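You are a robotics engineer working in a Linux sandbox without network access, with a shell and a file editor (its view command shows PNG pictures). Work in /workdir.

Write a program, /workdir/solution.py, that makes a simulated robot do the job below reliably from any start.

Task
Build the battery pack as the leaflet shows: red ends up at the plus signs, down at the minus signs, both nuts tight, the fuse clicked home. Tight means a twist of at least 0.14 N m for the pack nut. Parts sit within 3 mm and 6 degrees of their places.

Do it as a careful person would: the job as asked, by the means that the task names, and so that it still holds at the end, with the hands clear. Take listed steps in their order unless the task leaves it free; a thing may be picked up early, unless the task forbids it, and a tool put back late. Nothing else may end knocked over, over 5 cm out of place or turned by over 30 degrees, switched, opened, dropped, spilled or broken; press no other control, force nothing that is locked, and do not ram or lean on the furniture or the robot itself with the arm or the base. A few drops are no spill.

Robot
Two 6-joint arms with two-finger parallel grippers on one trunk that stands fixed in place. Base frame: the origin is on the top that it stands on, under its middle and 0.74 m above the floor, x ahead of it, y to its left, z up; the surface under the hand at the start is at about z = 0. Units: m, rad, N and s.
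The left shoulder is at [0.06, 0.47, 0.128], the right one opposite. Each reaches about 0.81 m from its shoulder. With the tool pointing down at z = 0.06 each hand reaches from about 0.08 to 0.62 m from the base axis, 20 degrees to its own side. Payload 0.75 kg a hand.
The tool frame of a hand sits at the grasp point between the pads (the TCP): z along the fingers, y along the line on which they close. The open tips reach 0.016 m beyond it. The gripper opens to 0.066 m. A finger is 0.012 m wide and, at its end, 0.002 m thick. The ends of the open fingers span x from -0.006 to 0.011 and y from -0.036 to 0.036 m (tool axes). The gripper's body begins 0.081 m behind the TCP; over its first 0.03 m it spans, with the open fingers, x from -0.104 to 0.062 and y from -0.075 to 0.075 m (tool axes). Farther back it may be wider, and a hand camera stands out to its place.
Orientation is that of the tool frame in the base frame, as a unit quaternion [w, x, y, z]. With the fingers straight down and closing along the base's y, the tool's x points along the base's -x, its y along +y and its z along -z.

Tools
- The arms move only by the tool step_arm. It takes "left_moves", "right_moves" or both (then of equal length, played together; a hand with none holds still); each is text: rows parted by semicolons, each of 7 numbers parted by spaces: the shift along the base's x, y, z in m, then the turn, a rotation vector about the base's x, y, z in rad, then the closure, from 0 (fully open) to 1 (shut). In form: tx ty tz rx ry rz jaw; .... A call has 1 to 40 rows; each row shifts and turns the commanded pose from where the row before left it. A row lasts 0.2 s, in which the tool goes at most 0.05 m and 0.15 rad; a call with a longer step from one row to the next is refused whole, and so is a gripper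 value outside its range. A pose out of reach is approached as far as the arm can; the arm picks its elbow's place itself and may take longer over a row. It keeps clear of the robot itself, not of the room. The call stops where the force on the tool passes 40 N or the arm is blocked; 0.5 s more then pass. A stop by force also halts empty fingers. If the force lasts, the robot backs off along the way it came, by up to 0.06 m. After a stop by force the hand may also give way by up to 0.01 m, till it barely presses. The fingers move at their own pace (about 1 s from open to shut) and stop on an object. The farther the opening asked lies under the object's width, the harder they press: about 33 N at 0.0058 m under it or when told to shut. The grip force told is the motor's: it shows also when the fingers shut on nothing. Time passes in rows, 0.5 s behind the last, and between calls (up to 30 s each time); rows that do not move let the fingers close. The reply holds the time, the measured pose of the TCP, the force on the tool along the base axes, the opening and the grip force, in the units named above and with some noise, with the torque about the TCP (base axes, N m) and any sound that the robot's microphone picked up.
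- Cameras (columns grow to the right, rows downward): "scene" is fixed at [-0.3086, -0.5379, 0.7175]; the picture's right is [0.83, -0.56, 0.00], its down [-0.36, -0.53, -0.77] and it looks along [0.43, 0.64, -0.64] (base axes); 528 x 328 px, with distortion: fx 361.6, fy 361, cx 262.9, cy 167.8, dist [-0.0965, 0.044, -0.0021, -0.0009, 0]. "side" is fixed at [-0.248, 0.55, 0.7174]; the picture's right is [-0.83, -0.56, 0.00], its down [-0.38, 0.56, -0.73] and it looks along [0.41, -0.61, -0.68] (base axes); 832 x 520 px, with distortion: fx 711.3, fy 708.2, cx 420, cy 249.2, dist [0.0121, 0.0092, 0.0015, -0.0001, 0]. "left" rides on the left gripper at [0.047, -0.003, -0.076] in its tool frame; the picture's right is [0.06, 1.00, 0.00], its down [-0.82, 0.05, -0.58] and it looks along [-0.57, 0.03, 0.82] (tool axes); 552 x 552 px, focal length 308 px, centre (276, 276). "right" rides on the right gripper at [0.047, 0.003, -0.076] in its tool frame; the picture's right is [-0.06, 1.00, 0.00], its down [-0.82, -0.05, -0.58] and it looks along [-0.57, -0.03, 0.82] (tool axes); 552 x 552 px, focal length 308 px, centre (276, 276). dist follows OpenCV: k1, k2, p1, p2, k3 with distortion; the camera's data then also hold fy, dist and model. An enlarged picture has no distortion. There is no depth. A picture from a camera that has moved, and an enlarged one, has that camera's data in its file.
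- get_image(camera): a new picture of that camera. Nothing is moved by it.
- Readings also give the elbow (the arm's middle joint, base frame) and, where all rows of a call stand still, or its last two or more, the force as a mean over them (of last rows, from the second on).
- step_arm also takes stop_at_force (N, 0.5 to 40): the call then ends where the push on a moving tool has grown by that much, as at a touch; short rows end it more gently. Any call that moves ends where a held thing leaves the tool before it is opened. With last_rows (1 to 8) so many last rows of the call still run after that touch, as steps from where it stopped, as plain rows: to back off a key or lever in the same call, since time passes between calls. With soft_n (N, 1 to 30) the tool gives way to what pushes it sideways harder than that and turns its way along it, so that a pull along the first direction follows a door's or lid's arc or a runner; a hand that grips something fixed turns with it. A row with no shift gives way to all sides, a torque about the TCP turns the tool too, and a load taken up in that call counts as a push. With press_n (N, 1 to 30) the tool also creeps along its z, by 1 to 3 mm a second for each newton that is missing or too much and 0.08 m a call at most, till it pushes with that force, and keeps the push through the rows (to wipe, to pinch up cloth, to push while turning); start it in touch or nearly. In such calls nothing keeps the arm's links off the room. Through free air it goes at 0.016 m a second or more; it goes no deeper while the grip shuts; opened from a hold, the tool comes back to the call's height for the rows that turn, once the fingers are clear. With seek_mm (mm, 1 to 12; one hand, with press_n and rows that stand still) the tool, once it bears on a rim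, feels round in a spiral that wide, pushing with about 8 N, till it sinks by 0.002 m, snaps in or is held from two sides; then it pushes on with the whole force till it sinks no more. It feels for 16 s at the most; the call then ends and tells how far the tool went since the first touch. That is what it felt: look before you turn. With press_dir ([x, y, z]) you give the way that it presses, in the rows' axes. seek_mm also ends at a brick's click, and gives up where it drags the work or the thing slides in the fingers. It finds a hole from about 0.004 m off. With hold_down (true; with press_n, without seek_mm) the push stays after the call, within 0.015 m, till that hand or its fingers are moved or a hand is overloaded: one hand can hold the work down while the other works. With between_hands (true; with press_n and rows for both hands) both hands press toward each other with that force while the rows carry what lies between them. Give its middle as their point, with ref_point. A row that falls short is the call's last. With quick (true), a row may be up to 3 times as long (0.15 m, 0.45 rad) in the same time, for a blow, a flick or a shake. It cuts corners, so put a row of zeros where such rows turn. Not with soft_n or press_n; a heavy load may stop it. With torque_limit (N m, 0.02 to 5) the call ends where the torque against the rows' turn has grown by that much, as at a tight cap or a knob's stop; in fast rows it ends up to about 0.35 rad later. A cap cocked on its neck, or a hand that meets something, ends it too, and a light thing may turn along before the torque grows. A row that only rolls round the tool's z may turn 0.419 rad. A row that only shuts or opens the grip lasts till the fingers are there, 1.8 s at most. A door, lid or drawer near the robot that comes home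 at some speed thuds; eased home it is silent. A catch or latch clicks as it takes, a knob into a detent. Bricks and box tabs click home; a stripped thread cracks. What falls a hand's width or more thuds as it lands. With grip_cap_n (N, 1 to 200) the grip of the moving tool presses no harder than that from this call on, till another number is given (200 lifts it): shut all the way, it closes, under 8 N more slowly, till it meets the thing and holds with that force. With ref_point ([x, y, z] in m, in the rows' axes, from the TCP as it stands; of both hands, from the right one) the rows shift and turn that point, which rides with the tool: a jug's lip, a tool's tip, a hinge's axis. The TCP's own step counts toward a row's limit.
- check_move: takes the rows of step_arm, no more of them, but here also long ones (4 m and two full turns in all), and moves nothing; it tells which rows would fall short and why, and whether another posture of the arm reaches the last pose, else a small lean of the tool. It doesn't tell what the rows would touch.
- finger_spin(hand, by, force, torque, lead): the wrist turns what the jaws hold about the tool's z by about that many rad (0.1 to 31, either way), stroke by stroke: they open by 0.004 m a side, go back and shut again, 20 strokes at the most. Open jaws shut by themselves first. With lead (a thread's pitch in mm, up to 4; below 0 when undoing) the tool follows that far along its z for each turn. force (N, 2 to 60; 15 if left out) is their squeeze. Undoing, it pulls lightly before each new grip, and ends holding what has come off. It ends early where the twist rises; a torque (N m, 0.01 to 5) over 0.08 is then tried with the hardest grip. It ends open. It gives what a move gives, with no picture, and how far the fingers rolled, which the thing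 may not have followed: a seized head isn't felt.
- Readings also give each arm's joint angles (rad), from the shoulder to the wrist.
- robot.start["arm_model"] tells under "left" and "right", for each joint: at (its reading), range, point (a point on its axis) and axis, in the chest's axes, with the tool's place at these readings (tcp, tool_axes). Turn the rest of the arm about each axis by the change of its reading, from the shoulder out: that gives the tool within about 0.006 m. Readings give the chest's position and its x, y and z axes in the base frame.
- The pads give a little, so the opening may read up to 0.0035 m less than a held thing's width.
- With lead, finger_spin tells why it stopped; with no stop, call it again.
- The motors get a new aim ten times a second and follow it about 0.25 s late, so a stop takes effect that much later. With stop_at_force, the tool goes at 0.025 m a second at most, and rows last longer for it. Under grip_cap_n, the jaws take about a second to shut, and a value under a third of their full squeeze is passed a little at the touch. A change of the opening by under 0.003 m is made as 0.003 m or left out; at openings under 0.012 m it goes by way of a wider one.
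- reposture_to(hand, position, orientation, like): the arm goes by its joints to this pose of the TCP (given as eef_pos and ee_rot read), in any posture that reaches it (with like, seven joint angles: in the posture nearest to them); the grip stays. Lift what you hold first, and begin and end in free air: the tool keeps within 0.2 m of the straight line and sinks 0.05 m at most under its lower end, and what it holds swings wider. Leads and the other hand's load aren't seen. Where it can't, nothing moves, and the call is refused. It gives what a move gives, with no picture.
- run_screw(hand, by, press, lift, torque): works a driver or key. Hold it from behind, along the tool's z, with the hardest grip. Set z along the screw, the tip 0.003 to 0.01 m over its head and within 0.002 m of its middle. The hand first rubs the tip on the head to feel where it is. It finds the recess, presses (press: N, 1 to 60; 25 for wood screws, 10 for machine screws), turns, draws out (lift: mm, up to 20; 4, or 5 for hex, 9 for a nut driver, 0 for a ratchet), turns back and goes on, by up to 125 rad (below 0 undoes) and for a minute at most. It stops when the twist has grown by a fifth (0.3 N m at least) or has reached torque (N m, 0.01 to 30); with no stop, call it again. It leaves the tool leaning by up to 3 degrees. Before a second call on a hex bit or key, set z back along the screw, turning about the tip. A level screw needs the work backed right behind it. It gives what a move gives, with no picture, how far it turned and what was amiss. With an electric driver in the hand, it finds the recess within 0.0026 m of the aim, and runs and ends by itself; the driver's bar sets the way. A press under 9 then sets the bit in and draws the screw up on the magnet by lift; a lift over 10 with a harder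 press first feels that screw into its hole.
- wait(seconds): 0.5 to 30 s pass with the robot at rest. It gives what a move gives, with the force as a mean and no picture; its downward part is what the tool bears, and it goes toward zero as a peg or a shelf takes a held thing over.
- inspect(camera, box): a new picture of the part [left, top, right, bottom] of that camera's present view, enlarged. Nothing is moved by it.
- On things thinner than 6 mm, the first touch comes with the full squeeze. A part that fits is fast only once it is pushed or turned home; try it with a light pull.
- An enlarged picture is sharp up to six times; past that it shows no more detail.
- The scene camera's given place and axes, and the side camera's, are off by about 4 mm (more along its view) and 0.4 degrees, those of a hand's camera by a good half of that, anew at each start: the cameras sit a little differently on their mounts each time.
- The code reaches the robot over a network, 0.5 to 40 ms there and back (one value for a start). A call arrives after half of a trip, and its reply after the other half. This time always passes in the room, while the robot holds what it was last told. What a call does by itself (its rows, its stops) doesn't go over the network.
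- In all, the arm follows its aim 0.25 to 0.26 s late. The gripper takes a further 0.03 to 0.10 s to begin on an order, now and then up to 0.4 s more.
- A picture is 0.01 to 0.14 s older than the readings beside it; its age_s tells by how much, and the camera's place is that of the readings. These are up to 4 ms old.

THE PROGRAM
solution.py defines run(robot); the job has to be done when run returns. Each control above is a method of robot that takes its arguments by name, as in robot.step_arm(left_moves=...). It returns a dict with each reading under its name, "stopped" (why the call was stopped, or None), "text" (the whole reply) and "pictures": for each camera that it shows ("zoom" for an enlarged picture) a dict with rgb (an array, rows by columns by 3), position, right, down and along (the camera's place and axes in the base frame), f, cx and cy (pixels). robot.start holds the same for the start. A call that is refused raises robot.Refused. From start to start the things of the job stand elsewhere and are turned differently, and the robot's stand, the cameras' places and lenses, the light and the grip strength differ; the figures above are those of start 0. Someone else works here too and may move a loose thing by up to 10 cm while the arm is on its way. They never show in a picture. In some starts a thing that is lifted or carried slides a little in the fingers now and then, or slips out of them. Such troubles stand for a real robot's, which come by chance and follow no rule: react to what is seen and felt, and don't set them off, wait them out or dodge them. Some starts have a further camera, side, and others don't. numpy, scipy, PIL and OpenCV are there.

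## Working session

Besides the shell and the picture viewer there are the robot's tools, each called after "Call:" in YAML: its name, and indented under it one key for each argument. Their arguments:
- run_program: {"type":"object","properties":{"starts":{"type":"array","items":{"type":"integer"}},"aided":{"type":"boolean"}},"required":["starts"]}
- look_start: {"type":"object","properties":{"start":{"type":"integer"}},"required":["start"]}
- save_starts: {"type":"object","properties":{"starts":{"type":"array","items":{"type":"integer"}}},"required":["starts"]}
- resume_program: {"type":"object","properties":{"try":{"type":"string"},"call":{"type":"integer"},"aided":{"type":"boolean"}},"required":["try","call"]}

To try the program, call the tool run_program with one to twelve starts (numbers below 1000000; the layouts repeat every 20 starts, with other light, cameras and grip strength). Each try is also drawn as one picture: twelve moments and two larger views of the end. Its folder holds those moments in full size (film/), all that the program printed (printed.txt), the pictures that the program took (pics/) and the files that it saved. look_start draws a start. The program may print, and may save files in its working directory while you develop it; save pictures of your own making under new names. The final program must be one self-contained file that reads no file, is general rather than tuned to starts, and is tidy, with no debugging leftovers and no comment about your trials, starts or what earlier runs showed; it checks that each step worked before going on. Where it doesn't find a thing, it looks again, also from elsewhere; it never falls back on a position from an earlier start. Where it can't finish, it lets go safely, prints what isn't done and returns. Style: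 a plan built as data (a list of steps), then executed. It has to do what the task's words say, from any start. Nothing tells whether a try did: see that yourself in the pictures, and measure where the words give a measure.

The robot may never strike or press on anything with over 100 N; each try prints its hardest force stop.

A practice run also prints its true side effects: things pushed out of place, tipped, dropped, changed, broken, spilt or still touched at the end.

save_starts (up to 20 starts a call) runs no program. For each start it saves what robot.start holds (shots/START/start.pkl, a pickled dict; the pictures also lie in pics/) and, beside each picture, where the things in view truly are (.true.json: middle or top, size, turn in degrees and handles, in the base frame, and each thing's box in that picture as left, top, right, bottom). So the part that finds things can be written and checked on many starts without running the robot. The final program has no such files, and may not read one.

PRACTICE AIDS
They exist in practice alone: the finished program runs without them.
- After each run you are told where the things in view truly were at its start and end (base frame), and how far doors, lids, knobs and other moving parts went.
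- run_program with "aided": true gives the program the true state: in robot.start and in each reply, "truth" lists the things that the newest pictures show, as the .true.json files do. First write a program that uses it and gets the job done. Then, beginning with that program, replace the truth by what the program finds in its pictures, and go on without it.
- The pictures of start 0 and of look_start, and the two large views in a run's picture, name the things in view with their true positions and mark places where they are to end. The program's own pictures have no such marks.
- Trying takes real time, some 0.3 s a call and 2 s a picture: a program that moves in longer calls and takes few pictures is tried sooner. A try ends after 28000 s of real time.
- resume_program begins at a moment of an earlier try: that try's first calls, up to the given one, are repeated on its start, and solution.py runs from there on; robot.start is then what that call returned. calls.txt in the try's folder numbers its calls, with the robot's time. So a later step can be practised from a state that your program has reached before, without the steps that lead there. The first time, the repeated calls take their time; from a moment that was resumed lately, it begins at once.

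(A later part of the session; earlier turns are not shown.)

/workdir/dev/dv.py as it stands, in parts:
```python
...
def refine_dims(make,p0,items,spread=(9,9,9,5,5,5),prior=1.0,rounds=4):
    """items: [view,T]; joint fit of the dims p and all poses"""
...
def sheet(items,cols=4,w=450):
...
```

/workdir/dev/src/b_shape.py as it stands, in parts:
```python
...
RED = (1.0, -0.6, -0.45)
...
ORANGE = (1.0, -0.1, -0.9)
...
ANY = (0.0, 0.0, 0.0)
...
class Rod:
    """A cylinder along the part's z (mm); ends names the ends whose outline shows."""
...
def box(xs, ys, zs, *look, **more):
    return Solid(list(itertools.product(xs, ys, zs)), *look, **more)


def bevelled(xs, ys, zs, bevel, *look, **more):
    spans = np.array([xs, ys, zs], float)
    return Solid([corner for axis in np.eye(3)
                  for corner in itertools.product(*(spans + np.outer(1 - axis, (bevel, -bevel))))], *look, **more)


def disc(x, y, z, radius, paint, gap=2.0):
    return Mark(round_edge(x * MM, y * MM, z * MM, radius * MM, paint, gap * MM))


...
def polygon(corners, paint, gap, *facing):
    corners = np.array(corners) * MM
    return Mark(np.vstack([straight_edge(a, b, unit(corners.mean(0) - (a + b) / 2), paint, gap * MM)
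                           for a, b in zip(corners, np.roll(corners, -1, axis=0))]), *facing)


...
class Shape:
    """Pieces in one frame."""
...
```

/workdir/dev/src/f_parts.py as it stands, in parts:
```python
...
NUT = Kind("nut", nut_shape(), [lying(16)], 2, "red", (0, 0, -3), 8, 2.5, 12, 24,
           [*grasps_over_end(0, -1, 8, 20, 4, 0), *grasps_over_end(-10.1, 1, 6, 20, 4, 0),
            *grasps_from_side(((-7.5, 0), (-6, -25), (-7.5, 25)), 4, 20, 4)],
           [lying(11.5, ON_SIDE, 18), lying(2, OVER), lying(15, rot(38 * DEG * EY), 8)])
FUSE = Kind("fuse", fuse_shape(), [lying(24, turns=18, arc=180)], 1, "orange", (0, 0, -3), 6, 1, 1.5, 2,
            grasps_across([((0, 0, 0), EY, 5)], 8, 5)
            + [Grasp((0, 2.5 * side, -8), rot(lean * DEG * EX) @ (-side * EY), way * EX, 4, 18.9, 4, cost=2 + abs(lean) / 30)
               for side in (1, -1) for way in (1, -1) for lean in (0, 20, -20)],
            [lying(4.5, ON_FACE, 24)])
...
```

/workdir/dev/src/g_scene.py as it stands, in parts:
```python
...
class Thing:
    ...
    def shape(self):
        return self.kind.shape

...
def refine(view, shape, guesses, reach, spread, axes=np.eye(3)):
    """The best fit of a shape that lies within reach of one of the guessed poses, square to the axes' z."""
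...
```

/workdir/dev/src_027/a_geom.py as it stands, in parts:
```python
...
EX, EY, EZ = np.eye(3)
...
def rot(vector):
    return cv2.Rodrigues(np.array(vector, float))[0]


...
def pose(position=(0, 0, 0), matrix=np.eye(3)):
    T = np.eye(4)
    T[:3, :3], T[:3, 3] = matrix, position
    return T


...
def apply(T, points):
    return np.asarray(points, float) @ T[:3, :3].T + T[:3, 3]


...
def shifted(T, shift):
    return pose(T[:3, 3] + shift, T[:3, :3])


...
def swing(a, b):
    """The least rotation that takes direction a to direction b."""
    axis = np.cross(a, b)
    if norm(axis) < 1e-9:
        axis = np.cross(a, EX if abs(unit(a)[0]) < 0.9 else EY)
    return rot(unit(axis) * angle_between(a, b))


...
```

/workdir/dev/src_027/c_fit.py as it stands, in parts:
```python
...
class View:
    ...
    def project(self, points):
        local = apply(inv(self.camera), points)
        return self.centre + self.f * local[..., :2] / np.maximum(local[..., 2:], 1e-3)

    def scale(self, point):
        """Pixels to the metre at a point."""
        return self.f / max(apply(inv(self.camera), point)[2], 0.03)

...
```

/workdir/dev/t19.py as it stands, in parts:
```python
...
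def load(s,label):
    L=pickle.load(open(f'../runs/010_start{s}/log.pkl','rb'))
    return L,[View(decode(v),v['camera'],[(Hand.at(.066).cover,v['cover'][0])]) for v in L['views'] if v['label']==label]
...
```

View /workdir/dev/t2.png

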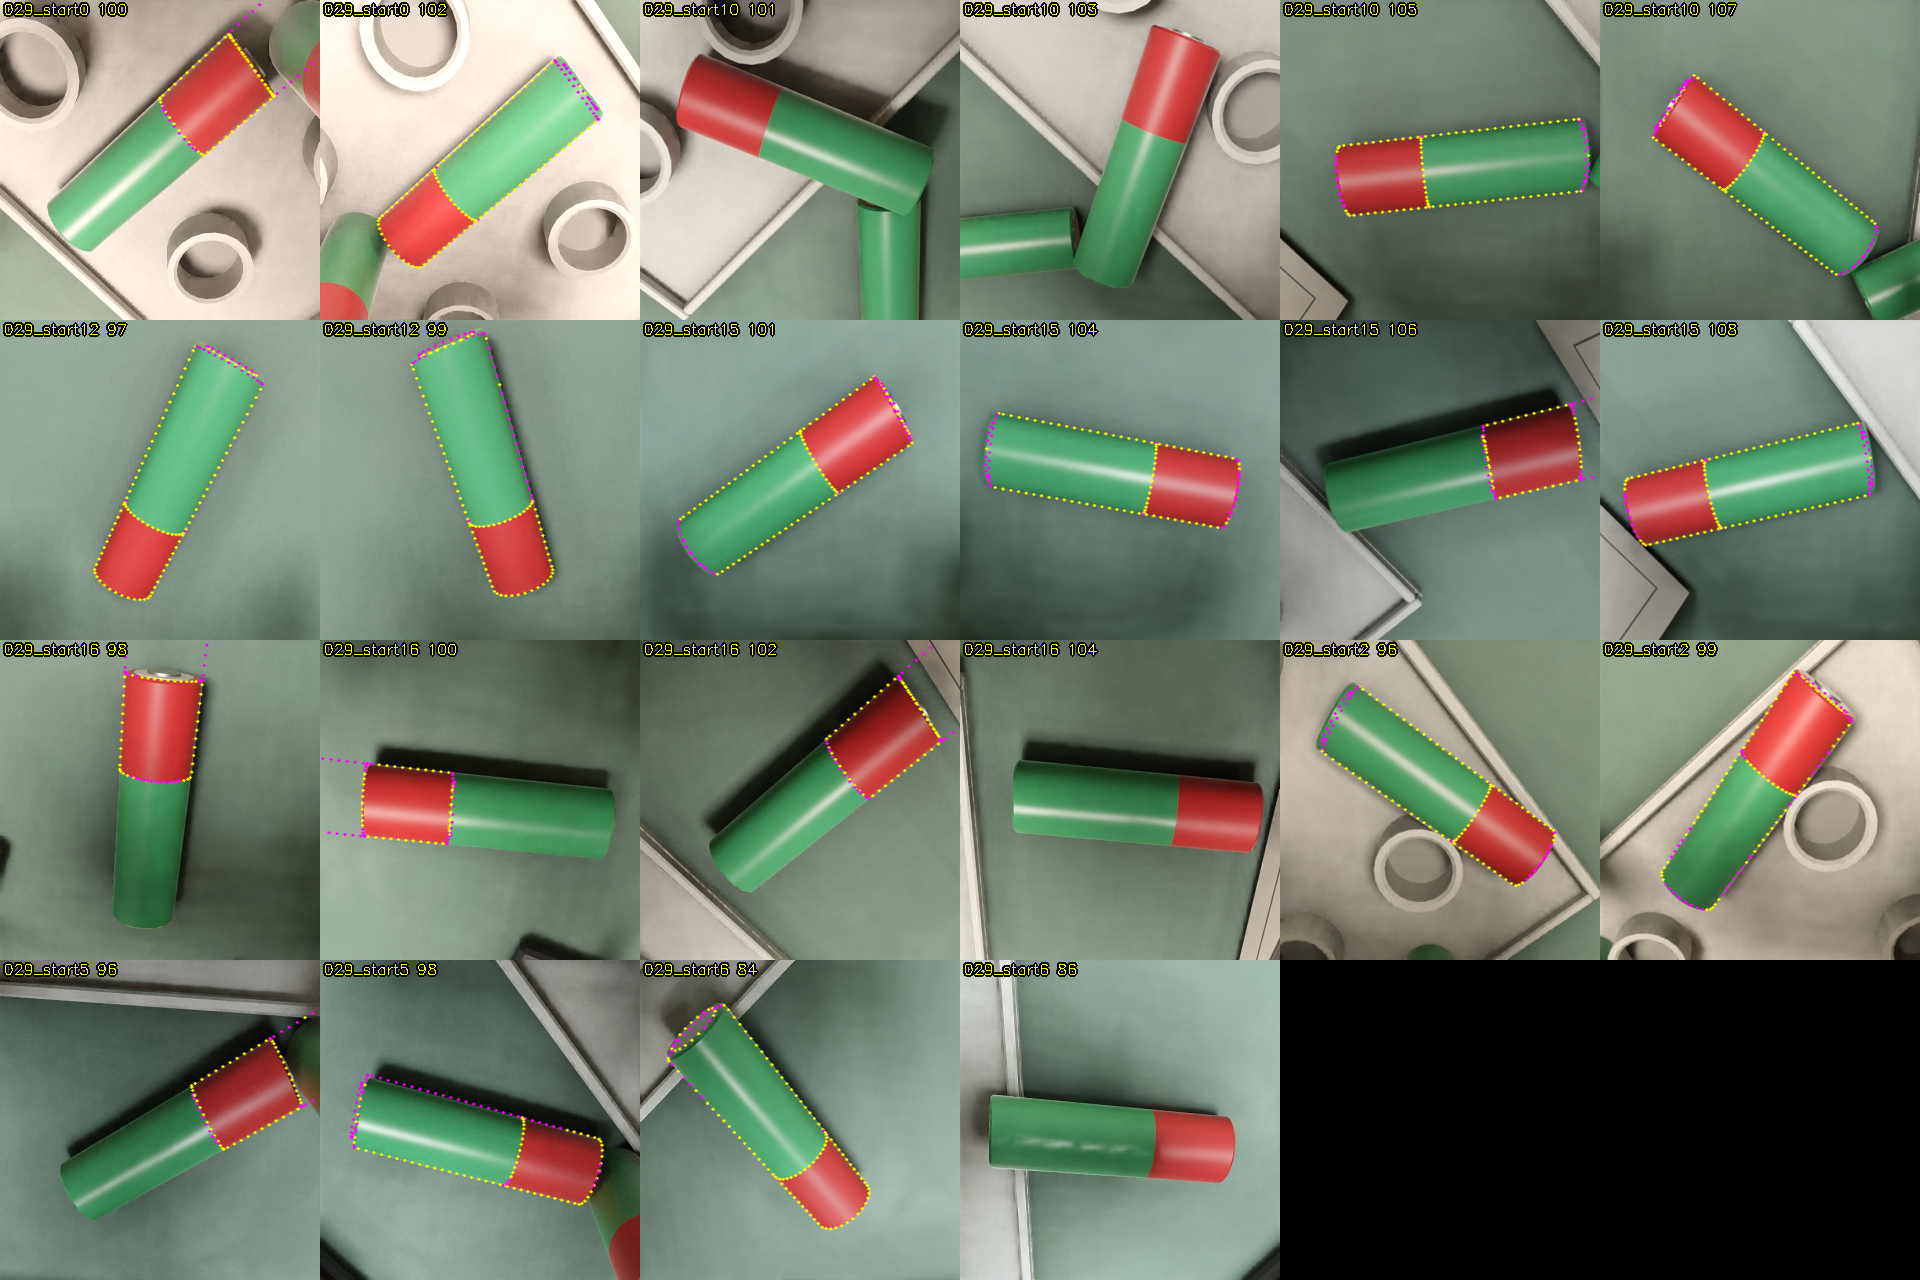

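View /workdir/dev/t.png

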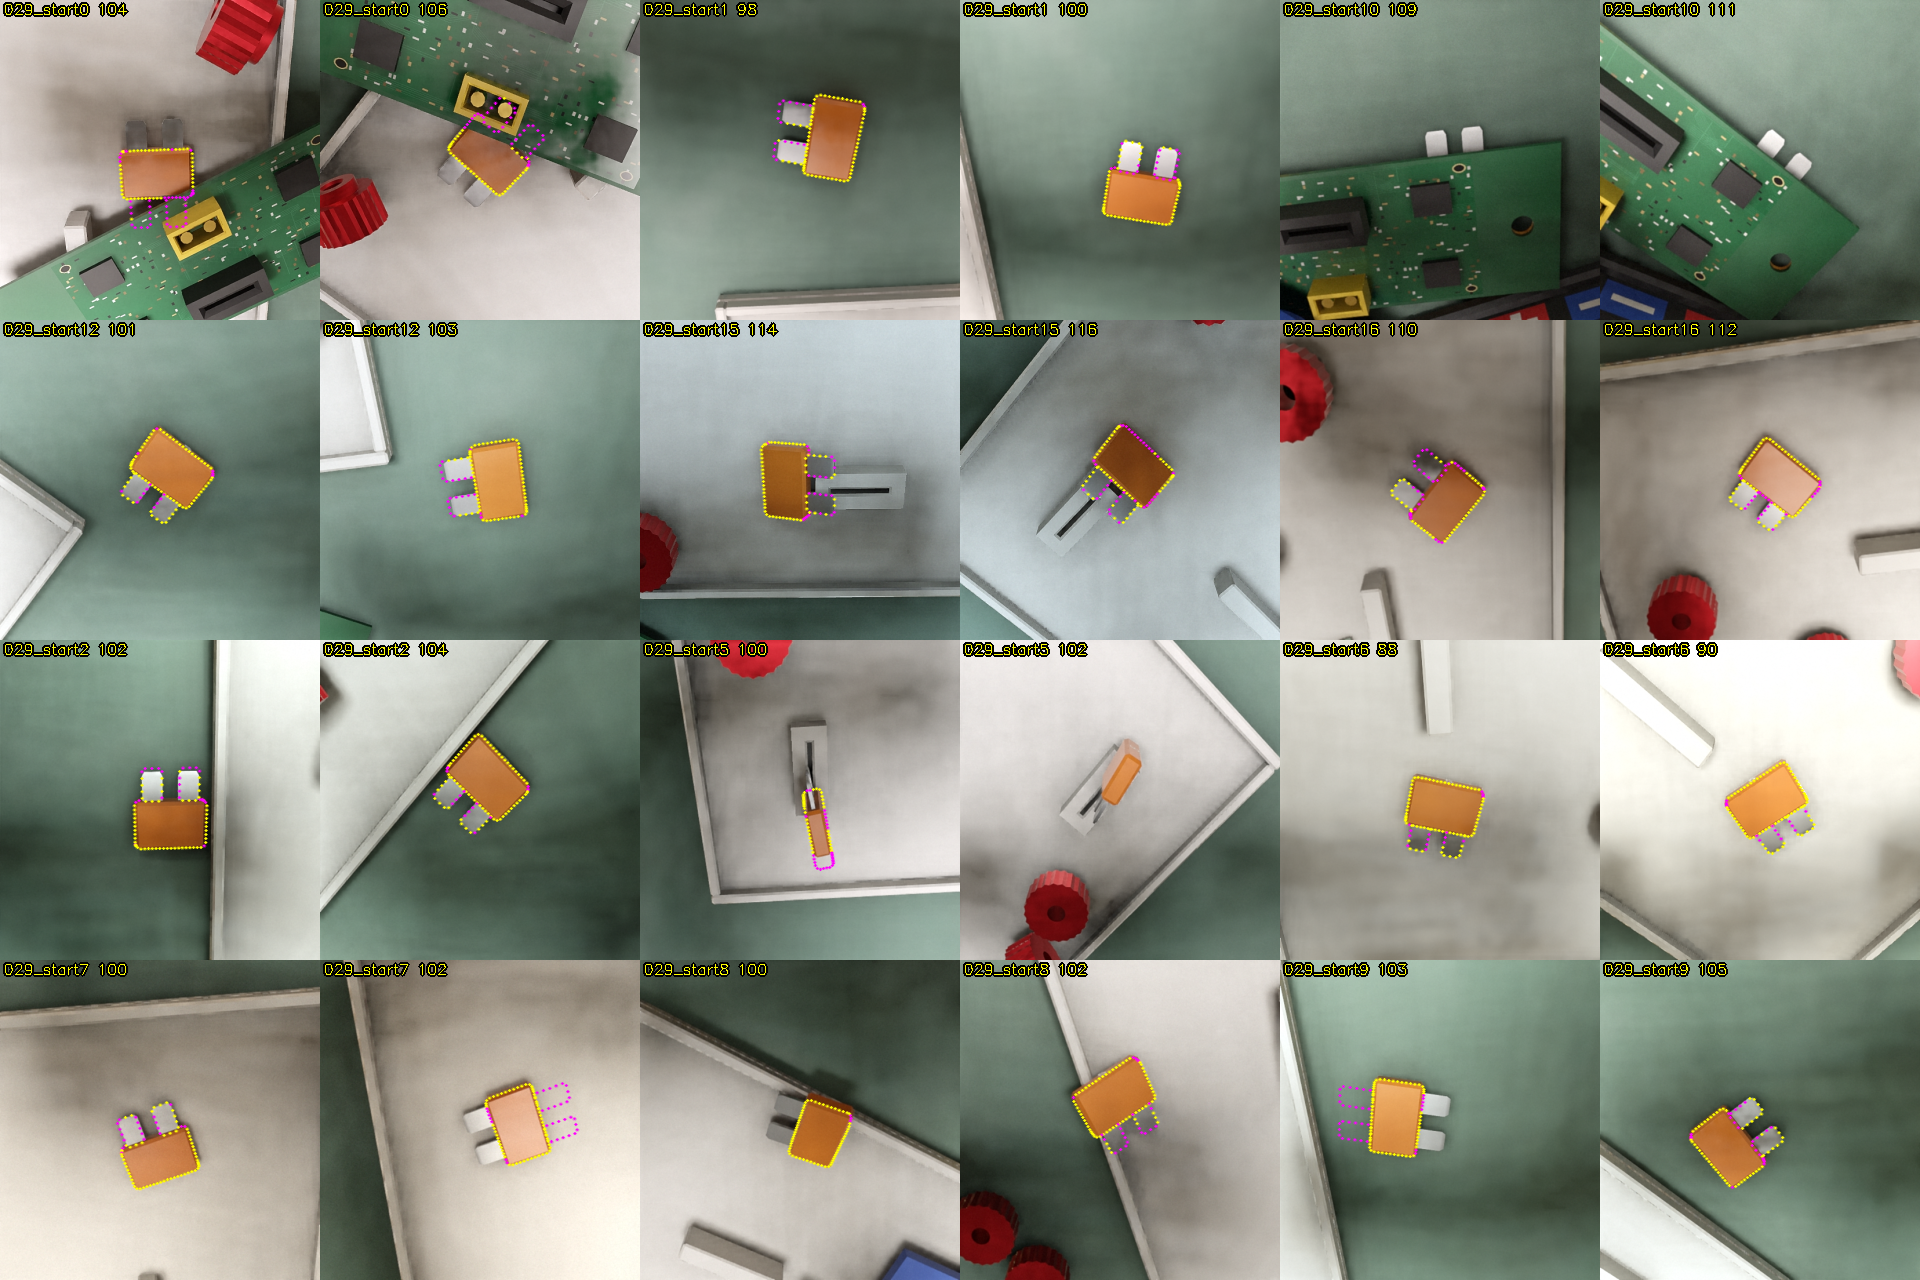

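```bash
cd /workdir/dev; cat > t68.py <<'E'
from dv import *
import dv
dv.trace=lambda *a: None
A=pickle.load(open('/tmp/near.pkl','rb'))
def ev(F): return F.count*F.share
def flipped(T,z): return T@pose((0,0,z))@pose(matrix=rot(np.pi*EY))@pose((0,0,-z))
def flatten(T):
    ax=T[:3,1]*np.sign(T[2,1]); c=apply(T,(0,0,-.006)); R=swing(ax,EZ)@T[:3,:3]; return pose(c-R@(0,0,-.006),R)
items=[]
for v,it in A:
    t=v.rec['thing']
    if 'fuse' in t['name'] and it and abs(t['tilt']-90)<1 and v.name!='029_start5' and v.name!='029_start0':
        T=flatten(it[0][1]); F=max((refine(v,FUSE.shape,[G],0.004,(9,9,9,1,1,9)) for G in (T,flipped(T,-.006))),key=ev)
        items.append((v,F.pose)); print(v.name,round(F.share,2),F.count,(apply(F.pose,(0,0,-.006))[2]-t['centre'][2])*1e3,t['size'])
def make(hw,h,th,bev,bx,bw,bl):
    blades = [polygon([(x - bw, y, -12), (x + bw, y, -12), (x + bw, y, -bl), (x - bw, y, -bl)], ANY, 1.5, np.sign(y) * EY, 0.65) for x in (-bx, bx) for y in (-0.4, 0.4)]
    return Shape(bevelled((-hw, hw), (-th, th), (-h, 0), bev, ORANGE, 1), box((-7.5, 7.5), (-0.4, 0.4), (-20, -12)), *blades)
p,items=refine_dims(make,[9.45,12,2.5,.75,4.9,2.6,20],items,spread=(9,9,9,.3,9,.3),prior=np.array([.02,.5,.1,.3,.5,.5,.5]))
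for v,T in items: print(v.name,((apply(T,(0,0,-.006))[2]-v.rec['thing']['centre'][2])*1e3).round(1),end='; ')
S=make(*p); 
def crop(v,T,r=.016):
    c=v.project(apply(T,(0,0,-.009))); k=int(r*v.scale(T[:3,3])); x,y=(c-k).astype(int).clip(0); w=copy.copy(v); w.rgb=v.rgb[y:y+2*k,x:x+2*k]; w.centre=v.centre-(x,y); w.size=np.array(w.rgb.shape[1::-1]); w.blurs={}; return w
sheet([(crop(v,T),[(S,T)]) for v,T in items[:8]],4,450)
E
python t68.py
```

```text
029_start1 0.71 65 3.271883550076662 [0.019, 0.005, 0.02]
029_start1 0.76 63 1.9435906154157179 [0.019, 0.005, 0.02]
029_start12 0.67 62 -1.8732450858340066 [0.019, 0.005, 0.02]
029_start12 0.62 61 0.19344005740442063 [0.019, 0.005, 0.02]
029_start16 0.64 59 -3.8867743412802884 [0.019, 0.005, 0.02]
029_start16 0.76 70 -2.7631134494059713 [0.019, 0.005, 0.02]
029_start2 0.76 63 1.2010326624332466 [0.019, 0.005, 0.02]
029_start2 0.78 72 -0.2422274620088704 [0.019, 0.005, 0.02]
029_start6 0.66 61 -4.45153272899622 [0.019, 0.005, 0.02]
029_start6 0.77 71 -3.845736515759305 [0.019, 0.005, 0.02]
029_start7 0.88 73 -1.2021658045877088 [0.019, 0.005, 0.02]
029_start7 0.83 76 1.6530672503739692 [0.019, 0.005, 0.02]
029_start9 0.59 58 0.4332168141682967 [0.019, 0.005, 0.02]
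029_start9 0.71 60 -1.3329574201416095 [0.019, 0.005, 0.02]
[ 9.45 12.06  2.46  0.77  4.81  2.62 19.94] sd [0.02 0.06 0.08 0.07 0.04 0.04 0.09] share 0.779
[ 9.45 12.11  2.44  0.78  4.75  2.64 19.89] sd [0.02 0.07 0.07 0.06 0.03 0.03 0.08] share 0.812
[ 9.45 12.14  2.43  0.8   4.72  2.66 19.84] sd [0.02 0.06 0.08 0.07 0.03 0.03 0.08] share 0.838
[ 9.45 12.15  2.43  0.81  4.7   2.66 19.79] sd [0.02 0.06 0.08 0.07 0.03 0.03 0.07] share 0.847
029_start1 3.5; 029_start1 1.6; 029_start12 -0.6; 029_start12 0.5; 029_start16 -4.0; 029_start16 -3.1; 029_start2 1.2; 029_start2 -1.3; 029_start6 -0.7; 029_start6 -3.1; 029_start7 -0.8; 029_start7 1.7; 029_start9 0.7; 029_start9 0.4; 
```

View /workdir/dev/t.png

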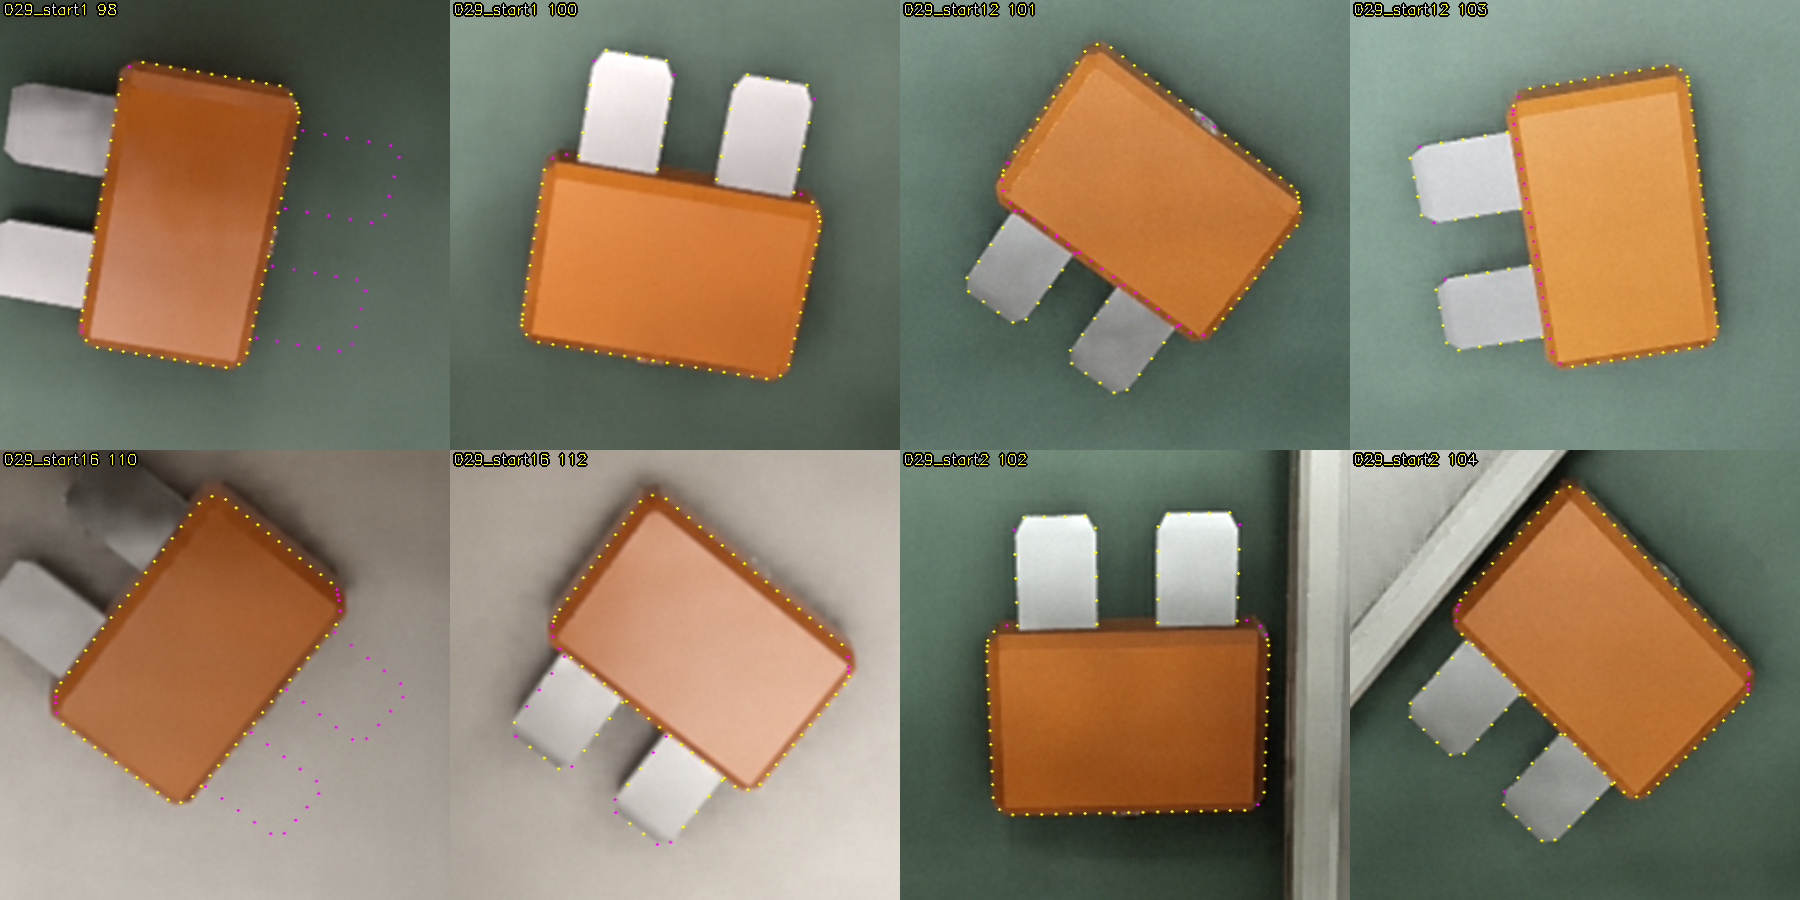

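```bash
cd /workdir/dev; cat > t69.py <<'E'
from dv import *
import dv
dv.trace=lambda *a: None
A=pickle.load(open('/tmp/near.pkl','rb'))
def ev(F): return F.count*F.share
def crop(v,T,r=.016):
    c=v.project(apply(T,(0,0,-.006))); k=int(r*v.scale(T[:3,3])); x,y=(c-k).astype(int).clip(0); w=copy.copy(v); w.rgb=v.rgb[y:y+2*k,x:x+2*k]; w.centre=v.centre-(x,y); w.size=np.array(w.rgb.shape[1::-1]); w.blurs={}; return w
items=[]
for v,it in A:
    t=v.rec['thing']
    if 'nut' in t['name'] and t['tilt'] in (90,180):
        rest=NUT.falls[0 if t['tilt']==90 else 1]; c=np.array(t['centre'])
        G=[shifted(T,c-apply(T,(0,0,-.0065))) for T in rest]
        F=refine(v,NUT.shape,G,0.008,(9,9,3,1,1,20)); F=refine(v,NUT.shape,[F.pose],0.003,(9,9,3,1,1,20))
        if F.share>0.4: items.append((v,F.pose))
        print(v.name,t['tilt'],round(F.share,2),F.count,((apply(F.pose,(0,0,-.0065))[2]-t['centre'][2])*1e3).round(1),t['size'],t['centre'][2])
def make(r,h,rs,l,rb):
    bores = [disc(0, 0, z, rb, (-1, 0.3, 0.3), 0.8) for z in (0, -l)]
    return Shape(Rod(0, 0, (-h, 0), r, RED, gap=1.5), Rod(0, 0, (-l, -h), rs, ANY, (0,), 1.5), *bores)
p,items=refine_dims(make,[9.62,10.1,6,13,2.76],items,spread=(9,9,1,1,1,9),prior=np.array([.3,.3,.5,.5,.1]))
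for v,T in items: print(v.name,((apply(T,(0,0,-.0065))[2]-v.rec['thing']['centre'][2])*1e3).round(1),end='; ')
S=make(*p); items.sort(key=lambda i:-i[0].rec['thing']['tilt'])
sheet([(crop(v,T),[(S,T)]) for v,T in items[:12]],4,450)
E
python t69.py
```

```text
029_start0 90 0.59 49 3.4 [0.02, 0.02, 0.013] 0.014
029_start0 90 0.73 61 2.3 [0.02, 0.02, 0.013] 0.014
029_start1 90 0.74 62 2.7 [0.02, 0.02, 0.013] 0.01
029_start1 90 0.71 60 3.2 [0.02, 0.02, 0.013] 0.01
029_start10 180 0.62 58 -0.5 [0.02, 0.02, 0.013] 0.011
029_start10 180 0.61 57 -0.7 [0.02, 0.02, 0.013] 0.011
029_start12 180 0.73 69 0.1 [0.02, 0.02, 0.013] 0.011
029_start12 180 0.72 68 0.0 [0.02, 0.02, 0.013] 0.011
029_start2 90 0.8 72 -0.1 [0.02, 0.02, 0.013] 0.014
029_start2 90 0.61 56 -2.5 [0.02, 0.02, 0.013] 0.014
029_start2 90 0.88 77 0.3 [0.02, 0.02, 0.013] 0.014
029_start2 90 0.58 52 0.1 [0.02, 0.02, 0.013] 0.014
029_start5 90 0.73 66 -0.2 [0.02, 0.02, 0.013] 0.014
029_start5 90 0.71 60 0.7 [0.02, 0.02, 0.013] 0.014
029_start7 90 0.56 48 -5.0 [0.02, 0.02, 0.013] 0.01
029_start7 90 0.46 39 -4.2 [0.02, 0.02, 0.013] 0.01
029_start7 90 0.71 60 1.7 [0.02, 0.02, 0.013] 0.01
029_start7 90 0.66 59 4.3 [0.02, 0.02, 0.013] 0.01
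[ 9.65  9.98  6.01 12.94  2.72] sd [0.04 0.07 0.05 0.07 0.04] share 0.68
[ 9.68  9.9   6.02 12.89  2.7 ] sd [0.04 0.07 0.05 0.07 0.04] share 0.702
[ 9.7   9.84  6.01 12.85  2.7 ] sd [0.04 0.06 0.05 0.07 0.04] share 0.719
[ 9.71  9.8   6.01 12.81  2.7 ] sd [0.04 0.06 0.05 0.07 0.04] share 0.724
029_start0 3.5; 029_start0 2.6; 029_start1 3.0; 029_start1 3.9; 029_start10 -0.8; 029_start10 -0.8; 029_start12 -0.2; 029_start12 -0.3; 029_start2 1.4; 029_start2 -1.1; 029_start2 1.6; 029_start2 1.7; 029_start5 1.2; 029_start5 0.5; 029_start7 -5.6; 029_start7 -3.3; 029_start7 2.1; 029_start7 2.6; 
```

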